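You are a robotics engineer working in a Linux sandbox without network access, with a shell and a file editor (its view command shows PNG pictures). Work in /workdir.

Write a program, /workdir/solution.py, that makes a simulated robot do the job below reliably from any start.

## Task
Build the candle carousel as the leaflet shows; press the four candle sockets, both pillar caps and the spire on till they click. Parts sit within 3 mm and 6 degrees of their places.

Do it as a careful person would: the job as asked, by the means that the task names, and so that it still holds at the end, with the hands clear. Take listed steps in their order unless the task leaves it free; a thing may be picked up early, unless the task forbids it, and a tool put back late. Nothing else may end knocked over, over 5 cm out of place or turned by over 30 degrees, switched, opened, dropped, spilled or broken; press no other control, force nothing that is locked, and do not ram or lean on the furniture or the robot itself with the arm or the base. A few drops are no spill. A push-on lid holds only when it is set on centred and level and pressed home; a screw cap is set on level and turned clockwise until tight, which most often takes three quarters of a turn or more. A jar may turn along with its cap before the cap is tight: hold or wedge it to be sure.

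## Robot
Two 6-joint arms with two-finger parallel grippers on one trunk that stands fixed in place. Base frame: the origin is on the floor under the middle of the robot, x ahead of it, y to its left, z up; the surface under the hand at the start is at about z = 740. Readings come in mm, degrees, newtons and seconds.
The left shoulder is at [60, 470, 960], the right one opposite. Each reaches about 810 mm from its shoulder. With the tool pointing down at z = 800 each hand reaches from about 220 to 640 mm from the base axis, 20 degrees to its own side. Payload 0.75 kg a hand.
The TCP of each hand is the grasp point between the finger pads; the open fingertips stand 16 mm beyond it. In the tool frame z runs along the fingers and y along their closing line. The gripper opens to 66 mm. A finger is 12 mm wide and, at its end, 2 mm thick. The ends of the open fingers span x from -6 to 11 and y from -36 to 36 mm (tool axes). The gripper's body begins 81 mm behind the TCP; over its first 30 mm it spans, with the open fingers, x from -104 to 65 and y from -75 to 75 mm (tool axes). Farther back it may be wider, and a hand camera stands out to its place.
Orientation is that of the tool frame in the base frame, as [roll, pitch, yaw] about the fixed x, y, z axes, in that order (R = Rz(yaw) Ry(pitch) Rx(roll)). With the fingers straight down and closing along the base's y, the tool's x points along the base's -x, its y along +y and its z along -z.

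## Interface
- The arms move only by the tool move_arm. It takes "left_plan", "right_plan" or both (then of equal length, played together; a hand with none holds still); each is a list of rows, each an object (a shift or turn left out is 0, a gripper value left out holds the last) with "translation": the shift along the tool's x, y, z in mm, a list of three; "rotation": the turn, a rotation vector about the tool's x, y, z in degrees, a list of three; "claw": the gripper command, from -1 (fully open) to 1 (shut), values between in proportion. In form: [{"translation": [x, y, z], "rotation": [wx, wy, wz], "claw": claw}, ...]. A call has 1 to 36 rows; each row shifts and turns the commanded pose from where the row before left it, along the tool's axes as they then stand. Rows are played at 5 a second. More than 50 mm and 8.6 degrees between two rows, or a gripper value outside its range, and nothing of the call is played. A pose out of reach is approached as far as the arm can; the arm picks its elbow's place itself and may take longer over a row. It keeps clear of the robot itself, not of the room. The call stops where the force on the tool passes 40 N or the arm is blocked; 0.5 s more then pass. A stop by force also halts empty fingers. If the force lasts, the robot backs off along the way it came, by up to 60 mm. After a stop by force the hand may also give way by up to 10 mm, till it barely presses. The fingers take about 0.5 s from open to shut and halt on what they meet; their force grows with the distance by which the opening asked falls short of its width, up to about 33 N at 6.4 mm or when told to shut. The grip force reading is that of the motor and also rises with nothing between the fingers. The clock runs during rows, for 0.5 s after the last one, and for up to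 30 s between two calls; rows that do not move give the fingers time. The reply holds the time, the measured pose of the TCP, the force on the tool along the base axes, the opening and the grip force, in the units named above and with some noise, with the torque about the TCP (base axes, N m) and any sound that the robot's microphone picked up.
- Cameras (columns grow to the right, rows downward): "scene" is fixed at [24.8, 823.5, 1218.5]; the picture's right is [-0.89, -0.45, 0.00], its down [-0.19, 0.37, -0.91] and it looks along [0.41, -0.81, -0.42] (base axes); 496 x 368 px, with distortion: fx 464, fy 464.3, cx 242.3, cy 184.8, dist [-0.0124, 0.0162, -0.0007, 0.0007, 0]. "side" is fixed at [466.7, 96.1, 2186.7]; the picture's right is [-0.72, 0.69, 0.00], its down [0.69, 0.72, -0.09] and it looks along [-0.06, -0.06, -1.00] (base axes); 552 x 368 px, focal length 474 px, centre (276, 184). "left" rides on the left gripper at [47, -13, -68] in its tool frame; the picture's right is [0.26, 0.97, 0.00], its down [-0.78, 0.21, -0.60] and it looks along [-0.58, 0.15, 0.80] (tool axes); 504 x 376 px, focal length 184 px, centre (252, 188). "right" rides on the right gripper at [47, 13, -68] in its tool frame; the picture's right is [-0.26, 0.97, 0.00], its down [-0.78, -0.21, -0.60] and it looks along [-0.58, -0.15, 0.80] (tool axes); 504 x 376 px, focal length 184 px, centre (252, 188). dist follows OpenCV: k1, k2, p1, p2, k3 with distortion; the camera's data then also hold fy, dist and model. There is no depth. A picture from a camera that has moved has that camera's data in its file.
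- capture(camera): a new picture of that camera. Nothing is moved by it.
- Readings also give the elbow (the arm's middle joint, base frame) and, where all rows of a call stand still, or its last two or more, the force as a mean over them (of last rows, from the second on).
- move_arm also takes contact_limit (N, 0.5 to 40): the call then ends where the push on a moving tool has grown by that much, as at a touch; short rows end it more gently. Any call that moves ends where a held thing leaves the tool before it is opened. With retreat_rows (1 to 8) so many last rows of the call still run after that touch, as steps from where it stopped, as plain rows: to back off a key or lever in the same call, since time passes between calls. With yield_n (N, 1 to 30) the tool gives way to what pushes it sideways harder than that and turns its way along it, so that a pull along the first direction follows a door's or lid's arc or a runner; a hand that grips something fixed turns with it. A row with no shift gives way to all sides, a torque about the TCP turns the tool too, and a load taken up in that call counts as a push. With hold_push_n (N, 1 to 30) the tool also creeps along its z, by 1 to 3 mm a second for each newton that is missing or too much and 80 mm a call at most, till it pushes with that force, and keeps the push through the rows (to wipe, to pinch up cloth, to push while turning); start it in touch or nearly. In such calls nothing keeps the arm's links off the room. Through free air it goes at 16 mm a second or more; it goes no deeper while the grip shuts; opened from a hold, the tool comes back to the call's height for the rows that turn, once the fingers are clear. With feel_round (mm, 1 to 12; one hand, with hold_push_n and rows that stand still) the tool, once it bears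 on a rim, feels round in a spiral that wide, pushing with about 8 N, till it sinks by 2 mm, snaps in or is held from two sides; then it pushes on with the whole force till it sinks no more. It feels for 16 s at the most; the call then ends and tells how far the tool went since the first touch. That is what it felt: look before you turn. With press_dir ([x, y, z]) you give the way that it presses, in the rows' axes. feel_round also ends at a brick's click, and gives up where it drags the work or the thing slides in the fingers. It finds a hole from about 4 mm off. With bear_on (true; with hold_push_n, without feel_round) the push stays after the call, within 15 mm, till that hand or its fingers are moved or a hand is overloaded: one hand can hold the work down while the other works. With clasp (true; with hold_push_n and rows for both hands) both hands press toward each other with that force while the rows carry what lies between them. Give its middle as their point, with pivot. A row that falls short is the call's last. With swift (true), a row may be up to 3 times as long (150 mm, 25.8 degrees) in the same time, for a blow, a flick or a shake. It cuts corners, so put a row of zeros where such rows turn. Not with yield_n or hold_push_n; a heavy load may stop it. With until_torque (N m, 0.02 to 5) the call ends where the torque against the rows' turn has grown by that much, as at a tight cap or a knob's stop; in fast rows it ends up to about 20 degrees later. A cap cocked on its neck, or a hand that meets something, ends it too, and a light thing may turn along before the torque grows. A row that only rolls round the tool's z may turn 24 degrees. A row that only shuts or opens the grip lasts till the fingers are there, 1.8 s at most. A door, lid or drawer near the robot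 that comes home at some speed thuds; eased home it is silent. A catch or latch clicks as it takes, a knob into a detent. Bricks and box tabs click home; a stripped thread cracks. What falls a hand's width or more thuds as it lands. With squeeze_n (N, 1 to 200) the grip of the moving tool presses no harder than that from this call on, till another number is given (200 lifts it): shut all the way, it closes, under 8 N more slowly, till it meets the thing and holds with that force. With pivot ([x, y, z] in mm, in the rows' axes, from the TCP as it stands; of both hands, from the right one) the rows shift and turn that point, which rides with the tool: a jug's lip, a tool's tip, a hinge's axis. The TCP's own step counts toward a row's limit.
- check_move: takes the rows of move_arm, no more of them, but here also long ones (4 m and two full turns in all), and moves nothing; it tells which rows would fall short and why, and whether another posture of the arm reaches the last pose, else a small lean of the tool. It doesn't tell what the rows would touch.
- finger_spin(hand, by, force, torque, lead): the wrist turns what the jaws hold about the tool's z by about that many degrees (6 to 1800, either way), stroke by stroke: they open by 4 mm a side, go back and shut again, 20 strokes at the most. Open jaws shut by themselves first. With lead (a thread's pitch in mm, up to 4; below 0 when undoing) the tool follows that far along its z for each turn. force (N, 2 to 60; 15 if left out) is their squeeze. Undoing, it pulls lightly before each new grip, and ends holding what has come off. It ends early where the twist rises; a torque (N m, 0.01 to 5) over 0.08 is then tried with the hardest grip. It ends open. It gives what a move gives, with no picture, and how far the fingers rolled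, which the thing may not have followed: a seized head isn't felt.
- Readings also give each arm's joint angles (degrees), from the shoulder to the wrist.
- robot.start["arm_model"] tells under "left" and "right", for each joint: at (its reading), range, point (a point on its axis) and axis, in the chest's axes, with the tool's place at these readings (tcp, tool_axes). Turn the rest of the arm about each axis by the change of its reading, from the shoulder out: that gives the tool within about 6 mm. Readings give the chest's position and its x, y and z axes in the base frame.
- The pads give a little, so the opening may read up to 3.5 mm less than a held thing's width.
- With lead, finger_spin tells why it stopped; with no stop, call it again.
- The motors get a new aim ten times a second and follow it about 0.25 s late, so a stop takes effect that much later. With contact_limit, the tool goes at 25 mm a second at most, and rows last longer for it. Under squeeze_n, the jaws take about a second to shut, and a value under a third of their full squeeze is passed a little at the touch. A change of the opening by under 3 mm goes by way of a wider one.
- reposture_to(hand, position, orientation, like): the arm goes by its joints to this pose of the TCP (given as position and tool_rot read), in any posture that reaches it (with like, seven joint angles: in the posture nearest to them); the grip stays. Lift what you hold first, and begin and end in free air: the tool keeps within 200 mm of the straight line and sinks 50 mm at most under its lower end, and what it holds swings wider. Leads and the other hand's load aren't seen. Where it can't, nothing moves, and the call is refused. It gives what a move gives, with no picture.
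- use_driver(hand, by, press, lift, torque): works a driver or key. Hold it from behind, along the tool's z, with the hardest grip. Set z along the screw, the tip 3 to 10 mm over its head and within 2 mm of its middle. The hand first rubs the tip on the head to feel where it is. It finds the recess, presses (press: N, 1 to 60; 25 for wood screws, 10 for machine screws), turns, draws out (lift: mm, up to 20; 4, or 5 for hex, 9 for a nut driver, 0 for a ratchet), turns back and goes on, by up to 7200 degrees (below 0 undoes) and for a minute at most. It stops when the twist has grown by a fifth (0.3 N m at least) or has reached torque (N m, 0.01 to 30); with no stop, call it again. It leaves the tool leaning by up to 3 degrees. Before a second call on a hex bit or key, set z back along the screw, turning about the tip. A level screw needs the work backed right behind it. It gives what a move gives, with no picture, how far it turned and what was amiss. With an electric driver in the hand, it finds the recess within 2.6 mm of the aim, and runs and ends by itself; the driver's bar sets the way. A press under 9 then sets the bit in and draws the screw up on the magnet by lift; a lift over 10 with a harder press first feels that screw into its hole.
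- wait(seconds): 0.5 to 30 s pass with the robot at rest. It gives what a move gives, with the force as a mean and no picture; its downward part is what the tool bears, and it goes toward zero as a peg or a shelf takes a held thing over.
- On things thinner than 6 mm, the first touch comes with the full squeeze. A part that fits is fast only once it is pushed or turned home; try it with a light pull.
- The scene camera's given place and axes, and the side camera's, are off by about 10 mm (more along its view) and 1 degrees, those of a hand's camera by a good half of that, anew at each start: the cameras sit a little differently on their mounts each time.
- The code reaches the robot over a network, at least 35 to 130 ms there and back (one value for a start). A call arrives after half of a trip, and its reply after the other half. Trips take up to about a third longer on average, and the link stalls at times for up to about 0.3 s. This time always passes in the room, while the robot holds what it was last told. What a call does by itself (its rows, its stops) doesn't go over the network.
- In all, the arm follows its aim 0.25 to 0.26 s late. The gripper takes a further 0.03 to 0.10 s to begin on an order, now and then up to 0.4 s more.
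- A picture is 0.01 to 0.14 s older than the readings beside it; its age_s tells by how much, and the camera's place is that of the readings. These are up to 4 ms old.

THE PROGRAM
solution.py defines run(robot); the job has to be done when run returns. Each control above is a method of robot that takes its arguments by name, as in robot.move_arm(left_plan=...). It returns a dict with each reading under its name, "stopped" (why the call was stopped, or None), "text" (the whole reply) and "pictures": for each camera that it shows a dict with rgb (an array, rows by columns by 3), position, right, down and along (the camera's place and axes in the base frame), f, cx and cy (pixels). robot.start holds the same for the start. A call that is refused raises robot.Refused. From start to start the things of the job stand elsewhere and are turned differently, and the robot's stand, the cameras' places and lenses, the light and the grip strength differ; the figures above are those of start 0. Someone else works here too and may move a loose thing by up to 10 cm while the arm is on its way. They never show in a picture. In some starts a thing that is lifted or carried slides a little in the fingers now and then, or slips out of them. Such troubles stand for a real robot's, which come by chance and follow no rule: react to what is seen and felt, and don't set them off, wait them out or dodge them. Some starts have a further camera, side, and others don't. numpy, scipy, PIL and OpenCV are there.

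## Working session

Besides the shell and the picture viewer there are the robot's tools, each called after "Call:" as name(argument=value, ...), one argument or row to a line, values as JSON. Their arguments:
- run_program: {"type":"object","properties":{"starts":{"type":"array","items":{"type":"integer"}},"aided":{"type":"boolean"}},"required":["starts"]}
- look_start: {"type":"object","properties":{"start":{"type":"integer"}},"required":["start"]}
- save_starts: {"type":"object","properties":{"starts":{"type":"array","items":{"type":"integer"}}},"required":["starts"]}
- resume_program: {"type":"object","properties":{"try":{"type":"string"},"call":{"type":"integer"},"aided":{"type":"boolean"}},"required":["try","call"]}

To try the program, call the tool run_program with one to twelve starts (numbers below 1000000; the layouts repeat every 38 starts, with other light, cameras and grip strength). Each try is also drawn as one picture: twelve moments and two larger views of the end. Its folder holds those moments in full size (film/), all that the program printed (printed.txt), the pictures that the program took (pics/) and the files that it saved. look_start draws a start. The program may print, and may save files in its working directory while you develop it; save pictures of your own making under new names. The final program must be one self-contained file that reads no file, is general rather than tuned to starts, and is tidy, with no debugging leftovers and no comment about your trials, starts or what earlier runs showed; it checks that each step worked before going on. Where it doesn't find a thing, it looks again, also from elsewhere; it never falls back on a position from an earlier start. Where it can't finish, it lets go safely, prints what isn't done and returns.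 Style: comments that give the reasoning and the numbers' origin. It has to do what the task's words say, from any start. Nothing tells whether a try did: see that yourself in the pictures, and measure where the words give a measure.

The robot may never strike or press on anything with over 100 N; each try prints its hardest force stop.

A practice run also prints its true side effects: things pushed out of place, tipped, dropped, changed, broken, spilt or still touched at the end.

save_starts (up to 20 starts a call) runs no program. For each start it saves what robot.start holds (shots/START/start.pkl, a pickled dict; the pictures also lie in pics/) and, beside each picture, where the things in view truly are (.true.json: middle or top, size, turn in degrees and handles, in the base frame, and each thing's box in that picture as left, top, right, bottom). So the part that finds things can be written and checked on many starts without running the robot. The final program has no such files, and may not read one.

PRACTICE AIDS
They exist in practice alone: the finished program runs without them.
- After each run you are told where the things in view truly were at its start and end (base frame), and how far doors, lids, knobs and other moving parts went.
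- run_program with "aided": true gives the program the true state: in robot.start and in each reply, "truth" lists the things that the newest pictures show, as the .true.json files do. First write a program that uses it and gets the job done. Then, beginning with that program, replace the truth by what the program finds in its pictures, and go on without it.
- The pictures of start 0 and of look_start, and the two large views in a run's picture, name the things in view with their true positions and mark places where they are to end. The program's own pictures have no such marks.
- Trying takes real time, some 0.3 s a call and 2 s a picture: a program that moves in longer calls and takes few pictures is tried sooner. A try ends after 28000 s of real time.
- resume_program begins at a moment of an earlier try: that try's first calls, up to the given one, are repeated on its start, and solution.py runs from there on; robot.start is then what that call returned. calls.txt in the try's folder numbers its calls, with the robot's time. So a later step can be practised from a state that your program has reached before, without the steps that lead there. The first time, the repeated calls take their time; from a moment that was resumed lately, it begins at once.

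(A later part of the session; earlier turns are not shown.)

```bash
cd /workdir && cat src/p8*
```

```text
# ---------------------------------------------------------------------------
# Handling: taking a part and putting it somewhere.
# ---------------------------------------------------------------------------
PINCH = np.array([2.5, 0.0, 8.0])  # the middle of the pads' ends, in the tool's frame
FINGERTIPS = box_corners((-1, 7), [0], [16])
TILTS = np.array([0, 12, 22, 30, 38, 46, 54]) * DEG
FALLEN_TILTS = np.array([-70, -54, -46, -38, 62, 70, 80, 92, 106, 122]) * DEG  # only for a part on its side
FINGER_ROOM = 16  # how much wider than a part the fingers come and go
HOVER = 7.0       # a part is lined up this far over the mouth that it is to enter

# width: between the pads. pinches: where on the part, the best first; the fingertips end
# about 9 mm lower. depth: from the first entry till home. clicks: has to be pressed home.
Handling = collections.namedtuple("Handling", "width pinches depth clicks")
HANDLING = {
    SOCKET: Handling(18, [(0, 0, 22.5)], 8, True),
    BUSH: Handling(20, [(0, 0, 22)], 10, False),
    TURNTABLE: Handling(8, [(0, 0, 125), (0, 0, 143)], 11, False),
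    TREE: Handling(20.7, [(0, 0, 32)], 6, False),
    PILLAR: Handling(15.8, [(0, 0, 90), (0, 0, 120)], 13, False),
    CANDLE: Handling(12.8, [(0, 0, 52)], 15, False),
    BAR: Handling(21.5, [(-22, 0, 11.5), (22, 0, 11.5)], 18, False),
    CAP: Handling(19.7, [(0, 0, 13.5)], 8, True),
    FAN: Handling(23.8, [(0, 0, 29)], 40, False),
    SPIRE: Handling(13.8, [(0, 0, 14.5)], 8, True),
}


class Seat:
    """Where a part is to go: in by a mouth, given in its hosts' frames, and down by depth.

    The cross bar has two hosts, which also set its yaw, and gets to them via an entry on the
    spindle. A spot on the table has no host, and a part may lie there, tipped by an angle.
    """

    def __init__(self, hosts, mouth, depth, yaw=None, tip=0.0):
        self.hosts, self.local, self.depth = hosts, np.array(mouth, float), depth
        self.given_yaw, self.tip, self.entry = yaw, tip, self

    def __eq__(self, other):
        return bool(other) and (self.hosts, *self.local, self.depth) == (other.hosts, *other.local, other.depth)

    @property
    def mouth(self):
        return np.mean([carry(host.pose, self.local) for host in self.hosts] or [self.local], axis=0)

    @property
    def yaw(self):
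        if len(self.hosts) == 2:
            return bearing(carry(self.hosts[0].pose - self.hosts[1].pose, self.local))
        return self.given_yaw

    @property
    def home(self):
        return self.mouth - self.depth * UP

    def poses(self):
        """The poses that a part may have once it is home."""
        yaws = np.arange(0, 360, 10 if self.yaw is None else 360 if self.tip else 180) * DEG + (self.yaw or 0)
        return standing(self.home, yaws) @ turn(1, self.tip)

    def rises(self):
        """Heights over home, up to that from which the part comes straight down."""
        top = self.entry.mouth[2] - self.home[2] + HOVER + 8
        return np.linspace(0, top, 2 + int(top / 25))


def has_fallen(thing):
    return lean(thing.pose) > 25 * DEG


def grasps(part):
    """Ways to hold a part, as (cost, the tool's pose in its frame).

    Some tilt lets the hand's camera see under the part; a lot makes the wrist yield.
    """
    return [(0.4 * rank + (abs(tilt) / (26 * DEG) - 1) ** 2, shift(pinch) @ hand_attitude(0, tilt) @ shift(-PINCH))
            for tilt in (np.r_[TILTS, FALLEN_TILTS] if has_fallen(part) else TILTS)
            for rank, pinch in enumerate(HANDLING[part.shape].pinches)]


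def like_poses(part):
    """The poses that look the same to the fingers as the part's own, with the pads upright."""
    if part.shape is BAR:
        return part.pose @ turn(2, np.r_[0, np.pi])
    if lean(part.pose) < 8 * DEG:
        return part.pose @ turn(2, np.arange(0, 360, 10) * DEG)
    return standing(origin(part.pose), bearing(part.pose[:3, 2])) @ turn(1, lean(part.pose)) @ turn(2, np.r_[0, np.pi])


def carrier_of(thing):
    return carrier_of(thing.support) if thing.support else thing


class Handler(Bench):
    def ways(self, arm, shape, poses, hands, rises, obstacles):
        """Per pose of the hand on a shape, the best (cost, tool pose) for holding it at one of the poses."""
        space = Space(arm.side, HANDLING[shape].width + FINGER_ROOM, obstacles)
        ground, found = carry(poses[0], shape.skin)[:, 2].min(), []
        for hand in hands:
            digging = ground + 2 - carry(poses @ hand, FINGERTIPS)[..., 2].min(-1)
            found.append(space.best(lift(digging.clip(0)) @ poses @ hand, rise=rises))
        return found

    def ways_to_take(self, arm, part, hands, ghosts=()):
        obstacles = [thing for thing in (*self.things, *ghosts) if thing is not part]
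        rises = part.seat.rises() if part.seat else (0, 15, 30)
        return self.ways(arm, part.shape, like_poses(part), hands, rises, obstacles)

    def relocate(self, thing, pose):
        """Notes a thing's new pose; its riders go along."""
        change = pose @ inverse(thing.pose)
        for moved in [thing] + riders(thing, self.things):
            moved.pose = change @ moved.pose

    def measure(self, thing, views, spread):
        """Looks for a thing within spread mm of where it was and fits it; false if it is not there."""
        twist, before = (thing.shape.symmetry or 0) / 2, thing.pose
        probe = Thing(thing.shape, thing.pose)
        score = search(probe, views, [other for other in self.things if other is not thing],
                       [spread, spread, 1, 0, 0, spread * DEG * has_fallen(thing)], min(twist, spread * DEG),
                       thing.shape.middle)
        self.relocate(thing, probe.pose)
        leaning = 2 * DEG if thing.support else 0.3 * DEG
        turns = [4 * DEG] * 3 if lean(before) > 8 * DEG else [leaning, leaning, 0.1 * twist]
        doubt = probe.pose, 0 * UP, [spread / 3, spread / 3, 1.5, *turns]
        (confirmed,), _ = fit({thing: doubt}, views, self.things, (5, 3, 2, 1.5))
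        TRACE("   measure", thing.shape.name, score, origin(thing.pose - before), confirmed)
        if score > 0.8 * LEAST_SCORE and confirmed > 0.5:
            return True
        self.relocate(thing, before)
        return False

    def measure_carrier(self, carrier, views):
        """Fits the base or a rack, with all that it carries, as one body; false if it is not there."""
        self.relocate(carrier, on_table(carrier.pose))
        for part in riders(carrier, self.things):
            if part.built:
                self.relocate(part, standing(part.seat.home, yaw_of(part.pose)))
        before = carrier.pose
        doubt = before, 18 * UP, [4, 4, 2, 0.3 * DEG, 0.3 * DEG, 2 * DEG]
        for reaches in ((6, 4, 2), (12, 8, 5, 3, 2), (3, 2, 2)):
            (confirmed,), _ = fit({carrier: doubt}, views, self.things, reaches, (1.5, 0.25), whole=True)
            TRACE("   carrier", step_between(before, carrier.pose) * [1, 1, 1, 57, 57, 57], confirmed)
            if confirmed > 0.5:
                return True
            self.relocate(carrier, before)
            for view in views:
                view.recalibrate()
        return False

    def inspect(self, arm, thing, pose):
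        """Measures a thing from near the tool pose that is to take it. Returns the view."""
        def detour(_, postures):
            return norm((postures - backward(arm.side, pose)) * JOINT_LEVERS) / 100

        points = carry(thing.pose, thing.shape.skin[::len(thing.shape.skin) // 15] * [0.7, 0.7, 1])
        view = self.look_from(arm, self.viewpoint(arm, points, 150 + 0.6 * thing.shape.size, detour, spare=30))
        # In one picture, a carrier tells how far off a slender part is better than the part itself.
        carried = thing.support and self.measure_carrier(carrier_of(thing), [view])
        if not (carried and self.measure(thing, [view], 2) or self.measure(thing, [view], 10)):
            raise Lost(thing)
        return view

    def grab(self, arm, part, pose, earlier):
        """Shuts the fingers on a part, at a tool pose that moves along with the last look at it."""
        width = HANDLING[part.shape].width
        pinched = carry(inverse(part.pose) @ pose, PINCH)
        arm.set_opening(width + FINGER_ROOM)
        self.travel(arm, lift(22.0) @ pose, 8)
        view = self.picture(arm)
        # The new picture has to show it on its own: the part may have been moved since the earlier one.
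        if not (self.measure(part, [view], 9) and self.measure(part, [view, earlier], 6)):
            raise Lost(part)
        target = carry(part.pose, pinched)
        arm.follow(arm.line_to(shift(target + 4 * UP - carry(pose, PINCH)) @ pose, 4))
        if norm(carry(arm.pose, PINCH) - target) > 9 or norm(arm.settle(PINCH, target, 0.8)) > 3.5:
            raise Trouble(f"the fingers do not get round the {part.shape.name}")
        arm.set_opening(0, 5)
        if arm.opening > width:  # the fingers may be late
            arm.set_opening(0)
        TRACE("  shut", arm.opening, "moved", carry(arm.pose, PINCH) - target)
        if not width - 4.5 < arm.opening < width + 2:
            raise Trouble(f"the fingers missed the {part.shape.name}")
        arm.grip = inverse(arm.pose) @ part.pose
        arm.grip[1, 3] -= carry(arm.grip, pinched)[1]  # the pads centre it

    def take(self, arm, part, hand):
        view = self.inspect(arm, part, self.ways_to_take(arm, part, [hand])[0][1])
        (_, pose), = self.ways_to_take(arm, part, [hand])
        if pose is None:
            raise Trouble(f"the {part.shape.name} cannot be taken as planned")
        self.grab(arm, part, pose, view)
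        height = part.seat.rises()[-1] if part.seat else 28
        arm.held, part.support, part.seat = part, None, None
        self.rise(arm, height)
        self.check_grip(arm)

    def check_grip(self, arm):
        """Fingers that have shut further than any part is wide have lost theirs."""
        part = arm.held
        part.pose = arm.pose @ arm.grip
        if arm.opening < 2.5:
            arm.held = arm.grip = None
            self.things.remove(part)
            raise Lost(part)

    def rise(self, arm, height):
        arm.follow(arm.line_to(lift(float(height)) @ arm.pose, 4))

    def let_go(self, arm, shape):
        """Slackens, opens and lifts the fingers off a part."""
        arm.relax()
        if arm.held:
            arm.held.pose = arm.pose @ arm.grip
        arm.held = arm.grip = None
        arm.set_opening(HANDLING[shape].width + FINGER_ROOM, 4)
        self.rise(arm, 25)

    def watch(self, observer, seat):
        """Puts the free hand's camera where it sees the mouth from the side, low down."""
        holder = self.other(observer)
        own_eye = origin(camera_pose(holder.side, holder.reading, holder.errors))

        def wish(eyes, postures):
            rays = unit(eyes - seat.mouth)
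            in_line = np.cos(bearing(rays) - bearing(own_eye - seat.mouth))
            way = norm((postures - observer.q) * JOINT_LEVERS)
            return 3 * in_line ** 8 + 0.6 * (1 - in_line ** 2) ** 4 + 6 * (rays[:, 2] - 0.45) ** 2 + way / 600

        mouths = [carry(host.pose, seat.local) for host in seat.hosts]
        points = np.concatenate([mouth + ring(6, z, 4) for mouth in mouths for z in (1, HOVER, HOVER + 10)])
        self.travel(observer, self.viewpoint(observer, points, 150, wish, 22), first=False)
        if observer.opening < FULL_OPENING - 3:
            observer.set_opening(FULL_OPENING)

    def gauge(self, arm, part, seat):
        """Measures the carousel and a part at its seat, from both hands at once.

        Returns how much of the part was confirmed (0 to 1).
        """
        views = [self.picture(arm), self.picture(self.other(arm))]
        if not self.measure_carrier(self.base, views):
            raise Lost(self.base)
        pinched = carry(inverse(arm.grip), PINCH) if arm.held else 0 * UP
        spread = np.r_[[3] * 3, [4 * DEG] * 3]
        score = search(part, views, self.things, spread, pivot=pinched)
        if arm.held:
            # A part may have slid down between the pads or, if it rates poorly, swung round between them.
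            score = search(part, views, self.things, [0, 0, 12, 0, 0, 0], count=80)
            trials, others = [(score, part.pose)], [thing for thing in self.things if thing is not part]
            for swing in np.arange(-40, 41, 8) * DEG if score < 0.3 else ():
                probe = Thing(part.shape, arm.pose @ shift(PINCH) @ turn(1, swing) @ shift(-PINCH) @ arm.grip)
                rating = search(probe, views, others, spread * [3, 3, 3, 1, 1, 1], pivot=pinched, count=1500)
                trials.append((rating - 0.04, probe.pose))
            score, part.pose = max(trials, key=lambda trial: trial[0])
        doubts = {part: (part.pose, pinched, [3, 3, 3, 5 * DEG, 5 * DEG, 5 * DEG * bool(part.shape.symmetry)])}
        for host in seat.hosts:  # the holes leave the parts about 1 mm of play
            twist = 20 * DEG * bool(host.shape.symmetry)
            doubts[host] = host.pose, 0 * UP, [0.7, 0.7, 0.5, 0.5 * DEG, 0.5 * DEG, twist]
        confirmed, _ = fit(doubts, views, self.things, (4, 3, 2, 1.5))
        TRACE("   gauge", score, confirmed * 100, "off", origin(part.pose) - seat.home, "lean", lean(part.pose) / DEG, arm.held and step_between(arm.grip @ shift(pinched), inverse(arm.pose) @ part.pose @ shift(pinched)) * [1, 1, 1, 57, 57, 57])
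        return confirmed[0]

    def line_up(self, arm, seat):
        """Brings the held part upright over the mouth, by what both cameras show."""
        part = arm.held
        for attempt in range(6):
            self.check_grip(arm)
            if self.gauge(arm, part, seat) < 0.45:
                raise Trouble(f"the {part.shape.name} is not seen in the fingers")
            arm.grip = inverse(arm.pose) @ part.pose
            skew = 0 if seat.yaw is None else wrap(seat.yaw - yaw_of(part.pose), np.pi)
            goal = standing(seat.mouth + HOVER * UP, yaw_of(part.pose) + skew)
            miss = origin(goal - part.pose)
            if max(lean(part.pose), 3 * abs(skew)) > (1.7 + 0.3 * attempt) * DEG or miss[2] > HOVER - 3:
                goal = goal @ inverse(arm.grip)
                path = np.r_[arm.line_to(lift(6.0) @ goal, 4), arm.line_to(goal, 3, lift(6.0) @ goal)]
                if joint_room(path).min() < -8 * DEG or lean(part.pose) > 10 * DEG:
                    raise Trouble(f"the {part.shape.name} has shifted in the fingers")
                arm.follow(path)
                continue
            arm.settle(origin(arm.grip), origin(goal) - max(miss[2], 2) * UP, 0.7)
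            if norm(miss[:2]) < 3:  # so short a shift can be trusted to the joints' readings
                return
        raise Trouble(f"the {part.shape.name} does not line up")

    def lower(self, arm, mouth, depth):
        """Feels the held part down through a mouth till it stops. Returns how far it has sunk.

        It has stopped when it stays behind its aim: by 2.5 mm (about 4 N) where it may meet
        the rim or the bottom, and by twice that on the way between.
        """
        foot = origin(arm.grip)
        aimed = mouth[2] - carry(arm.pose, foot)[2]
        while True:
            sunk = mouth[2] - carry(arm.pose, foot)[2]
            wary = abs(sunk) < 3 or sunk > depth - 2
            if aimed - sunk > (2.5 if wary else 5) or sunk > depth + 4:
                TRACE("  lowered", sunk, "of", depth, carry(arm.pose, foot) - mouth, arm.clicked, arm.force)
                return sunk
            aimed += 1.7 if -6 < sunk < 3 or sunk > depth - 5 else 4
            arm.inch(foot, mouth - aimed * UP, aimed < -1)

    def press_home(self, arm, mouth):
        """Presses the held part down by 3 N more at a time till it clicks. Returns how far it has sunk."""
        foot = origin(arm.grip)
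        track = shift((mouth - carry(arm.pose, foot)) * [0.7, 0.7, 0]) @ arm.pose
        for stage in range(8):
            flush = arm.clicked  # the click may come a millimetre early, so one more press follows it
            arm.press(PINCH, 3, track)
            sunk = mouth[2] - carry(arm.pose, foot)[2]
            TRACE("  press", stage, carry(arm.pose, foot) - mouth, arm.clicked, arm.force)
            on_rim = stage > 0 and sunk < 1.5 and not arm.clicked
            if flush or on_rim or arm.force > 31:  # at a reading of 40 N the robot would stop and back off
                break
        return sunk

    def insert(self, arm, seat, clicks):
        """Gets the held part so far into a seat that it cannot come out by itself."""
        for attempt in range(4):
            self.line_up(arm, seat)
            # Later attempts scatter a little, in case the pictures mislead in the same way each time.
            mouth = seat.mouth + self.random.normal(0, 0.25 * attempt, 3) * [1, 1, 0]
            arm.clicked = False
            sunk = self.lower(arm, mouth, seat.depth)
            if clicks and sunk > -0.5:
                sunk = self.press_home(arm, mouth)
            if arm.clicked or sunk > max(seat.depth - 4, 3):
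                return
            arm.relax()
            above = shift(seat.mouth + (HOVER + 5) * UP - carry(arm.pose, origin(arm.grip))) @ arm.pose
            arm.follow([*arm.line_to(above, 4), *arm.line_to(lift(-5.0) @ above, 3, above)])
        raise Trouble(f"the {arm.held.shape.name} does not go in")

    def way_to_put(self, arm, seat):
        """(cost, tool pose) for putting the held part in a seat, as it sits in the fingers."""
        space = Space(arm.side, HANDLING[arm.held.shape].width + FINGER_ROOM,
                      [thing for thing in self.things if thing is not arm.held])
        facing = turn(2, bearing(inverse(arm.grip)[:3, 1]) - np.pi / 2)
        poses = np.concatenate([seat.poses() @ turn(2, half) @ inverse(facing) for half in (0, np.pi)]
                               if seat.tip else [seat.poses()])
        return space.best(poses @ inverse(arm.grip), rise=seat.rises(), least=1)

    def put(self, arm, seat, clicks=False):
        """Brings the held part to a seat and lets go of it there."""
        part, pose = arm.held, self.way_to_put(arm, seat)[1]
        if pose is None:
            raise Trouble(f"the {part.shape.name} cannot be put down as it is held")
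        self.travel(arm, shift(seat.entry.mouth + HOVER * UP - seat.home) @ pose, 8)
        self.check_grip(arm)
        if seat.entry is not seat:
            self.watch(self.other(arm), seat.entry)
            self.insert(arm, seat.entry, False)
        if seat.hosts:
            self.watch(self.other(arm), seat)
            self.insert(arm, seat, clicks)
            part.seat, part.support = seat, self.base if part.shape is BAR else seat.hosts[0]
        else:
            self.lower(arm, seat.mouth, 0)
        self.let_go(arm, part.shape)
        if not (seat.hosts or seat.tip):
            part.pose = on_table(part.pose)

    def press_again(self, arm, part):
        """Grips a part that sits in its seat without a click anew and higher up, and presses."""
        pose = self.ways_to_take(arm, part, [hand for _, hand in grasps(part)])
        cost, pose = min(pose, key=lambda way: way[0])
        if pose is not None:
            self.grab(arm, part, lift(1.5) @ pose, self.picture(self.other(arm)))
            self.press_home(arm, part.seat.mouth)
            self.let_go(arm, part.shape)

    def sits_right(self, arm, part):
        """Whether the pictures show a part within the task's 3 mm and 6 degrees of its place."""
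        released = part.pose
        for look in range(2):
            if look:
                self.watch(self.other(arm), part.seat)
            part.pose = released if look else standing(part.seat.home, yaw_of(released))
            if self.gauge(arm, part, part.seat) < 0.45:
                part.pose = released
            elif norm(origin(part.pose) - part.seat.home) < 3 and lean(part.pose) < 6 * DEG:
                return True
        return False
```

```bash
cd /workdir && cat src/p9*
```

```text
# ---------------------------------------------------------------------------
# The job.
# ---------------------------------------------------------------------------
HAND_OVER_COST = 4.0  # what a further take and put counts against an awkward direct move
PATIENCE = 7          # so many setbacks in a row, with no part built in between, end the job

Move = collections.namedtuple("Move", "cost arm part hand seat")


def costs_of(ways):
    return np.array([cost for cost, _ in ways])


def ghost_carousel(pose):
    """The carousel's tall parts as they will stand on a base at this pose."""
    return ([Thing(BASE, pose), Thing(TURNTABLE, pose @ lift(17.0)), Thing(BAR, pose @ lift(135.0))]
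            + [Thing(PILLAR, pose @ shift(hole - 13 * UP)) for hole in PILLAR_HOLES]
            + [Thing(CANDLE, pose @ shift(hole + 3 * UP)) for hole in SOCKET_HOLES])


class Builder(Handler):
    def __init__(self, robot):
        super().__init__(robot)
        self.missing = []  # parts that are being looked for
        self.prepared = False

    def costs_to_take(self, arm, part, ghosts=()):
        """Per grasp of a part, what it costs this arm to take it so."""
        costs, hands = zip(*grasps(part))
        return costs + costs_of(self.ways_to_take(arm, part, hands, ghosts))

    def cheapest_move(self, parts, seats, ghosts=()):
        """The easiest way to bring one of some like parts to one of the seats."""
        moves, hands = [Move(np.inf, None, None, None, None)], np.array([hand for _, hand in grasps(parts[0])])
        for arm in self.arms:
            takes = np.array([self.costs_to_take(arm, part) for part in parts])
            usable = takes.min(0) < np.inf
            for seat in seats if usable.any() else ():
                puts = self.ways(arm, parts[0].shape, seat.poses(), hands[usable], seat.rises(), [*self.things, *ghosts])
                totals = takes[:, usable] + costs_of(puts)
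                index, grasp = np.unravel_index(totals.argmin(), totals.shape)
                moves.append(Move(totals.min(), arm, parts[index], hands[usable][grasp], seat))
        return min(moves, key=lambda move: move.cost)

    def table_spots(self, shape, costs, ghosts=(), count=8):
        """Seats on free table top, where a map of costs over GRID is lowest."""
        room = cv2.distanceTransform((~taken_by([*self.things, *ghosts]) & (self.depth > 0)).astype(np.uint8),
                                     cv2.DIST_L2, 5) * CELL
        half, seats = int(shape.radius / CELL) + 2, []
        for yaw in np.arange(0, 180, 45) * DEG if shape is BAR else [None]:
            gaps = cv2.erode(room, footprint(carry(turn(2, yaw or 0), shape.skin), -half * CELL, (2 * half + 1,) * 2))
            totals = np.where(gaps > 22, costs + (45 / gaps.clip(1, 70)) ** 2, np.inf)
            for _ in range(count if yaw is None else count // 2):
                spot = GRID.reshape(-1, 3)[totals.argmin()]
                if totals.min() < np.inf:
                    seats.append(Seat([], spot, 0, yaw))
                totals[norm(GRID - spot) < 50] = np.inf
        return seats

    def reaches(self):
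        """Per arm, a map over GRID of the distance from its shoulder."""
        return np.array([norm((GRID - shoulder(arm.side))[..., :2]) for arm in self.arms])

    def set_aside(self, part, ghosts):
        """Moves a loose part to an easy spot among the others, clear of the ghosts."""
        costs = ((self.reaches().min(0) - 430) / 110) ** 2 + norm(GRID - origin(part.pose)) / 300
        costs[abs(GRID[..., 1] - origin(self.base.pose)[1]) > 480] = np.inf  # other people's things lie out there
        spots = self.table_spots(part.shape, costs, ghosts)
        move = self.cheapest_move([part], spots, ghosts)
        if move.arm is None:
            raise Trouble(f"the {part.shape.name} cannot be moved out of the way")
        TRACE("ASIDE", part.shape.name, move.arm.side, "cost", move.cost, origin(part.pose), move.seat.mouth)
        self.carry_out(move)

    def choose_station(self):
        """Where to build: near both shoulders, on the table, past the racks and past few parts."""
        start = origin(self.base.pose)
        spots = GRID[::2, ::2][(self.depth[::2, ::2] > 115) & (abs(GRID[::2, ::2, 1]) < 150)]
        spots = np.r_[[start], spots[spots[:, 0] < start[0]]]
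        farther = np.maximum(*(norm((spots - shoulder(side))[:, :2]) for side in SIDES))
        lengths = norm(spots - start)
        costs = ((farther - 570).clip(0) / 30) ** 2 + lengths / 200 + (lengths > 0)
        swept = {}
        for thing in self.things:
            if thing is not self.base and not thing.support:
                rim = (thing.skin - start)[:, :2]
                along = (unit(spots - start)[:, :2] @ rim.T).clip(0, lengths[:, None])
                gaps = norm(rim - along[..., None] * unit(spots - start)[:, None, :2]).min(1) - BASE.radius
                swept[thing] = gaps < min(20, gaps[0] - 4)
                costs += np.where(swept[thing], np.inf if thing.shape in STOCK else 1.5, 0)
        best = costs.argmin()
        return spots[best], [thing for thing in swept if swept[thing][best]]

    def prepare(self):
        """Draws the base to where both hands reach all of it, after moving parts out of the way.

        In the way is also a part that the growing carousel would keep the hands from.
        """
        station, parts = self.choose_station()
        TRACE("STATION", origin(self.base.pose), station, yaw_of(self.base.pose) / DEG)
        ghosts = ghost_carousel(standing(station, yaw_of(self.base.pose)))
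        for part in self.things:
            if part.shape in LOOSE_PARTS and part.shape is not BUSH and part not in parts:
                now, later = (min(self.costs_to_take(arm, part, extra).min() for arm in self.arms)
                              for extra in ((), ghosts))
                if later > now + HAND_OVER_COST:
                    parts.append(part)
        ghosts += [Thing(BASE, shift(spot)) for spot in np.linspace(origin(self.base.pose), station, 5)]
        for part in sorted(parts, key=lambda part: -part.shape.height):
            self.set_aside(part, ghosts)
        if norm(station - origin(self.base.pose)) > 15:
            self.draw_base(station)

    def draw_base(self, station):
        """Slides the base over the table with the shut fingers in its middle hole."""
        def plan(arm):
            hands = np.concatenate([hand_attitude(np.arange(0, 360, 10) * DEG, tilt) for tilt in TILTS])
            start = Space(arm.side, 0, [thing for thing in self.things if thing is not self.base])
            later = Space(arm.side, 0, [thing for thing in self.things if carrier_of(thing) is not self.base])
            way = station - origin(self.base.pose)
            return start.best(shift(carry(self.base.pose, 20 * UP)) @ hands @ shift(-tips), 3 * hands[:, 2, 2], (0, 25),
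                              judge=lambda pose: sum(later.best(shift([k * way]) @ pose)[0] for k in (0.3, 0.6, 1)))

        tips = np.array([5.0, 0.0, 14.0])
        arm = min(self.arms, key=lambda arm: plan(arm)[0])
        pose = plan(arm)[1]
        if pose is None:
            return  # it is then built where it stands
        self.rest(self.other(arm))
        self.inspect(arm, self.base, pose)
        arm.set_opening(0)
        self.travel(arm, shift(carry(self.base.pose, 27 * UP) - carry(pose, tips)) @ pose, 12)
        if not self.measure(self.base, [self.picture(arm)], 6):
            raise Lost(self.base)
        arm.grip, hole = shift(tips), carry(self.base.pose, BASE.height * UP)
        arm.settle(tips, hole + 5 * UP, 2)
        if self.lower(arm, hole, 6) < 3:
            raise Lost(self.base)
        # In short legs, as the hand climbs under the load. The fingers have 5 mm of play in the hole.
        start, way = lift(-2.0) @ arm.pose, (station - origin(self.base.pose)) * [1, 1, 0]
        ends = shift(np.linspace(0 * way, way + 12 * unit(way), int(norm(way) / 30) + 3)) @ start
        climb = 0.0
        for before, after in zip(ends, ends[1:]):
            arm.follow(arm.line_to(lift(-climb) @ after, 5, lift(-climb) @ before))
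            climb = np.clip(climb + origin(arm.pose - start)[2] - 2.5, 0, 8)
            TRACE("  leg", origin(arm.pose - after), climb, arm.force)
        self.relocate(self.base, shift((origin(arm.pose - start) - 5 * unit(way)) * [1, 1, 0]) @ self.base.pose)
        arm.relax()
        self.rise(arm, 30)
        self.inspect(arm, self.base, arm.pose)
        TRACE("DRAWN", origin(self.base.pose), yaw_of(self.base.pose) / DEG)

    def occupants(self, seat):
        return [part for part in self.things if seat == part.seat]

    def shared_spots(self, shape):
        """Free spots on the table, as far as may be within the reach of both arms."""
        return self.table_spots(shape, ((self.reaches().max(0) - 500).clip(0) / 100) ** 2)

    def easy_spots(self, shape, arm, count):
        """Free spots on the table at which an arm can hold its hand in most ways."""
        costs = ((self.reaches()[self.arms.index(arm)] - 430) / 60) ** 2
        return self.table_spots(shape, np.where(abs(GRID[..., 1]) < 480, costs, np.inf), count=count)

    def waysides(self, part):
        """Seats in which a part can stay while it changes hands or grasps."""
        shape, seats = part.shape, []
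        if shape is CANDLE:
            seats = [Seat([socket], SOCKET.height * UP, HANDLING[shape].depth) for socket in self.built(SOCKET)]
        elif shape in (SOCKET, PILLAR):
            seats = [Seat([self.base], hole, HANDLING[shape].depth) for hole in PILLAR_HOLES]
        elif shape in LOOSE_PARTS:
            seats = self.shared_spots(shape)
        for arm in self.arms if has_fallen(part) else ():
            height = origin(part.pose)[2] - part.skin[:, 2].min()
            for spot in self.easy_spots(shape, arm, 2):
                seats += [spot] * (shape not in (PILLAR, TURNTABLE))
                # It may also be laid down anew, turned so that the hand can come at it from its top.
                for yaw in bearing(shoulder(arm.side) - spot.mouth) + np.array([-70, 0, 70]) * DEG:
                    foot = spot.mouth + height * UP - shape.middle[2] * heading(yaw)
                    seats.append(Seat([], foot, 0, yaw, lean(part.pose)))
        return [seat for seat in seats if not self.occupants(seat)]

    def first_leg(self, parts, seat, direct):
        """The first of two moves that bring a part to a seat, if they are easier than the direct one."""
        shape, limit, chosen = parts[0].shape, direct.cost, direct
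        for wayside in self.waysides(parts[0]):
            if norm(wayside.mouth - seat.mouth) > 10:
                onward = self.cheapest_move([Thing(shape, wayside.poses()[0])], [seat]).cost
                if has_fallen(parts[0]):  # standing it up or turning it is a gain even if more moves must follow
                    onward = min(onward, 60 if wayside.tip else 15)
                if HAND_OVER_COST + onward < limit:
                    move = self.cheapest_move(parts, [wayside])
                    if HAND_OVER_COST + onward + move.cost < limit:
                        limit, chosen = HAND_OVER_COST + onward + move.cost, move
        return chosen

    def turn_table(self, turntable, angle):
        """Turns the turntable by its spindle, as far toward an angle as one stroke goes; false if none does."""
        steps, strokes = max(round(abs(angle) / (10 * DEG)), 1), []
        for arm in self.arms:
            space = Space(arm.side, HANDLING[TURNTABLE].width + FINGER_ROOM,
                          [thing for thing in self.things if thing is not turntable])
            for _, hand in grasps(turntable):
                poses = (like_poses(turntable) @ hand)[::1 if angle > 0 else -1]
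                costs = np.array([space.best(pose[None], rise=(0, 30))[0] for pose in poses] * 2)
                strokes += [(costs[i:i + n + 1].max() + 0.4 * (steps - n), arm, poses[i], n)
                            for i in range(len(poses)) for n in range(1, min(steps, 12) + 1)]
        cost, arm, pose, steps = min(strokes, key=lambda stroke: stroke[0])
        TRACE("TURN", angle / DEG, cost, arm.side, steps)
        if cost == np.inf:
            return False
        self.rest(self.other(arm))
        hand = inverse(turntable.pose) @ pose
        view = self.inspect(arm, turntable, pose)
        self.grab(arm, turntable, turntable.pose @ hand, view)
        shares = (1 - np.cos(np.linspace(0, np.pi, 3 * steps + 3)[1:])) / 2
        turns = turntable.pose @ turn(2, np.sign(angle) * steps * 10 * DEG * shares) @ inverse(turntable.pose)
        arm.follow(backward(arm.side, turns @ arm.pose))
        self.relocate(turntable, turns[-1] @ turntable.pose)
        self.let_go(arm, TURNTABLE)
        return True

    def advance(self, shape, seats):
        """Makes one move toward filling one of the seats."""
        parts = [thing for thing in self.things if thing.shape is shape and not thing.built]
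        # The seat farthest from the parts' own arm comes first, while the near ones are still free.
        side = min(SIDES, key=lambda side: sum(norm(part.middle - shoulder(side)) for part in parts))
        seats = sorted(seats, key=lambda seat: -norm(seat.mouth - shoulder(side)))
        choice = [seat for seat in seats if self.occupants(seat)][:1] or seats if shape is TREE else seats[:1]
        parts = self.occupants(choice[0]) or [part for part in parts if has_fallen(part)][:1] or parts
        move = self.cheapest_move(parts, choice)
        if shape is TREE and move.cost > 5:
            turntable = seats[0].hosts[0]
            angle = wrap(bearing(shoulder(side) - turntable.middle) - bearing(choice[-1].mouth - turntable.middle))
            if abs(angle) > 25 * DEG and self.turn_table(turntable, angle):
                return
        if move.cost > HAND_OVER_COST + 2:
            move = self.first_leg(parts, choice[-1], move)
        if move.arm is None:
            raise Trouble(f"no hand can bring a {shape.name} to its place")
        final = any(move.seat is seat for seat in choice)
        clicks = final and HANDLING[shape].clicks
        TRACE("MOVE", shape.name, move.arm.side, "cost", move.cost, "tilt", round(180 - lean(move.hand) / DEG), origin(move.part.pose), move.seat.mouth, "final" if final else "relay")
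        if not (self.carry_out(move, clicks) and final):
            return
        right = self.sits_right(move.arm, move.part)
        for _ in range(2):
            if clicks and not move.arm.clicked:
                self.press_again(move.arm, move.part)
                right = self.sits_right(move.arm, move.part)
        TRACE("PLACED", shape.name, origin(move.part.pose) - move.seat.home, lean(move.part.pose) / DEG, right, TRUTH(move.part))
        move.part.built = right or clicks and move.arm.clicked
        if not move.part.built:
            raise Lost(move.part)

    def carry_out(self, move, clicks=False):
        """Takes a part and puts it in its seat. False if it had to be stood on the table instead."""
        arm = move.arm
        self.take(arm, move.part, move.hand)
        for attempt in range(PATIENCE):
            seat = move.seat
            # A part that has swung far round in the fingers is better taken anew.
            if attempt > 2 or attempt and self.way_to_put(arm, seat)[0] > move.cost + 2 * HAND_OVER_COST:
                seat = self.parking_spot(arm) or seat
            try:
                self.put(arm, seat, clicks)
                return seat is move.seat
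            except Trouble as trouble:
                if not arm.held:
                    raise
                self.check_grip(arm)
                self.recover(trouble)
        raise GiveUp(f"the {move.part.shape.name} cannot be put down")

    def parking_spot(self, arm):
        """A spot on the table where the held part can stand, or None; the two slender ones would topple."""
        shape = arm.held.shape
        spots = [] if shape in (PILLAR, TURNTABLE) else self.easy_spots(shape, arm, 4) + self.shared_spots(shape)
        costs = [self.way_to_put(arm, spot)[0] for spot in spots]
        return spots[np.argmin(costs)] if min(costs, default=np.inf) < np.inf else None

    def built(self, shape):
        return [thing for thing in self.things if thing.shape is shape and thing.built]

    def leaflet(self):
        """The leaflet's steps 2 to 11, as a shape and the hosts and mouths of its places."""
        base = [self.base]
        yield SOCKET, [(base, hole) for hole in SOCKET_HOLES]
        yield BUSH, [(base, BASE.height * UP)]
        yield TURNTABLE, [(self.built(BUSH), BUSH.height * UP)]
        yield TREE, [(self.built(TURNTABLE), hole) for hole in TREE_HOLES]
        yield PILLAR, [(base, hole) for hole in PILLAR_HOLES]
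        yield CANDLE, [([socket], SOCKET.height * UP) for socket in self.built(SOCKET)]
        yield BAR, [(self.built(PILLAR), PILLAR.height * UP)]
        yield CAP, [([pillar], PILLAR.height * UP) for pillar in self.built(PILLAR)]
        yield FAN, [(self.built(TURNTABLE), TURNTABLE.height * UP)]
        # The spire goes on the spindle too, but the fan's hub shows the spindle's place better.
        yield SPIRE, [(self.built(FAN), HANDLING[FAN].depth * UP)]

    def open_step(self):
        """The shape and the unfilled seats of the first step that is not done, or None."""
        for shape, places in self.leaflet():
            seats = [Seat(hosts, mouth, HANDLING[shape].depth) for hosts, mouth in places]
            if shape is BAR:
                seats[0].entry = Seat(self.built(TURNTABLE), TURNTABLE.height * UP, 30, seats[0].yaw)
            seats = [seat for seat in seats if not any(part.built for part in self.occupants(seat))]
            if seats:
                return shape, seats
        return None

    def still_there(self, thing, views):
        """False where the views ought to show a thing, and do not."""
        near = best_views(thing, views, self.things)
        if sum(len(view.outline(thing, self.things, 3.5)[1]) for view in near) < 25:
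            return True
        return self.measure(thing, near, 5)

    def find_anew(self, shape, views):
        """The likeliest loose part of a shape, standing or fallen, on the table or on a carrier, or None."""
        carriers = taken_by([thing for thing in self.things if thing.shape in (BASE, *STOCK)])
        found = []
        for level, allowed in ((0.0, IN_REACH & (self.depth > 0)), (BASE.height, carriers)):
            for attitudes in [standing_attitudes(shape), *fallen_attitudes(shape)]:
                found += find(shape, lift(level) @ attitudes, views, self.things, allowed, 3)
        for score, thing in sorted(found, key=lambda pair: -pair[0]):
            TRACE("FOUND", shape.name, origin(thing.pose), lean(thing.pose) / DEG, score)
            if self.measure(thing, best_views(thing, views, self.things), 4):
                return thing
        return None

    def reconcile(self, views):
        """Brings the places of the things in line with some new views."""
        for carrier in [thing for thing in self.things if thing.shape in (BASE, *STOCK)]:
            if not self.still_there(carrier, views):
                found = find(carrier.shape, standing_attitudes(carrier.shape), views,
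                             [thing for thing in self.things if carrier_of(thing) is not carrier],
                             norm(GRID - origin(carrier.pose)) < 180, 2)
                for _, seen in found[:1]:
                    yaw = yaw_of(carrier.pose) + wrap(yaw_of(seen.pose) - yaw_of(carrier.pose), np.pi)
                    if carrier is self.base and norm(origin(seen.pose - carrier.pose)) > 20:
                        self.prepared = bool(self.built(BUSH))  # with its hole free, it can be drawn back
                    self.relocate(carrier, standing(origin(seen.pose), yaw))
                    self.measure_carrier(carrier, best_views(carrier, views, self.things))
        for part in list(self.things):
            loose = part.shape in HANDLING and not part.built and all(arm.held is not part for arm in self.arms)
            if loose and not self.still_there(part, views):
                self.things.remove(part)
                self.missing.append(part)
        for part in list(self.missing):
            near = best_views(part, views, self.things)
            found = part if part.support and near and self.measure(part, near, 8) else self.find_anew(part.shape, views)
            if found:
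                self.missing.remove(part)
                self.things.append(found)

    def withdraw(self):
        """Lifts both hands off whatever they are at, and sends the empty ones to their rest."""
        for arm in self.arms:
            if not arm.held and 3 < arm.opening < 25:
                arm.set_opening(arm.opening + FINGER_ROOM, 4)
            if self.space(arm, alone=True).clearance(arm.q[None])[0] < 12:
                arm.anchor()
                self.rise(arm, 25)
        for arm in sorted(self.arms, key=lambda arm: -arm.opening):  # one that only watched goes first
            if not arm.held:
                self.rest(arm)

    def recover(self, trouble):
        """Takes the hands back after a step went wrong, and looks for what is lost."""
        TRACE("TROUBLE", trouble)
        if isinstance(trouble, Lost) and trouble.thing not in self.things + self.missing:
            self.missing.append(trouble.thing)
        for _ in range(3):
            with contextlib.suppress(Trouble):
                self.withdraw()
                break
        if isinstance(trouble, Lost):
            views = []
            # First where it was, then farther and farther around: a round part may roll.
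            for offset in np.r_[np.zeros((2, 3)), ring(200, 0, 4)]:
                views += self.look_around((self.missing + [trouble.thing])[0].middle + offset)
                self.reconcile(views)
                if not self.missing:
                    return
            raise GiveUp("not to be found: " + ", ".join(part.shape.name for part in self.missing))

    def build(self):
        """Works through the leaflet till it is done or one step has failed too often."""
        setbacks = collections.Counter()
        while not self.things or self.open_step():
            done = sum(thing.built for thing in self.things)
            try:
                if not self.things:
                    self.get_bearings()
                if not self.prepared:
                    self.prepare()
                    self.prepared = True
                setbacks[done] += 0.5  # moves that build nothing must not go on for ever either
                if setbacks[done] > PATIENCE:
                    raise GiveUp("a step keeps going wrong")
                self.advance(*self.open_step())
            except Trouble as trouble:
                setbacks[done] += 1 if self.things else 3
                if setbacks[done] > PATIENCE:
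                    raise GiveUp(str(trouble)) from trouble
                self.recover(trouble)

    def clear_hands(self):
        """Sets down whatever a hand still holds and takes both hands away."""
        for arm in self.arms:
            with contextlib.suppress(Trouble):
                if arm.held:
                    self.put(arm, self.parking_spot(arm) or self.easy_spots(arm.held.shape, arm, 1)[0])
            with contextlib.suppress(Trouble):
                if arm.held:  # with no free spot in reach, it is set on whatever is below
                    self.lower(arm, np.r_[carry(arm.pose, origin(arm.grip))[:2], TABLE], 0)
                    self.let_go(arm, arm.held.shape)
        with contextlib.suppress(Trouble):
            self.withdraw()


def run(robot):
    builder = Builder(robot)
    try:
        builder.build()
    except (GiveUp, robot.Refused) as reason:
        counts = collections.Counter(LOOSE_PARTS) + collections.Counter(s for stock in STOCK.values() for s, _ in stock)
        left = counts - collections.Counter(thing.shape for thing in builder.things if thing.built)
        print(f"Not finished ({reason}). Still to be fitted:",
              ", ".join(f"{left[shape]} x {shape.name}" for shape in HANDLING if left[shape]))
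    builder.clear_hands()
```

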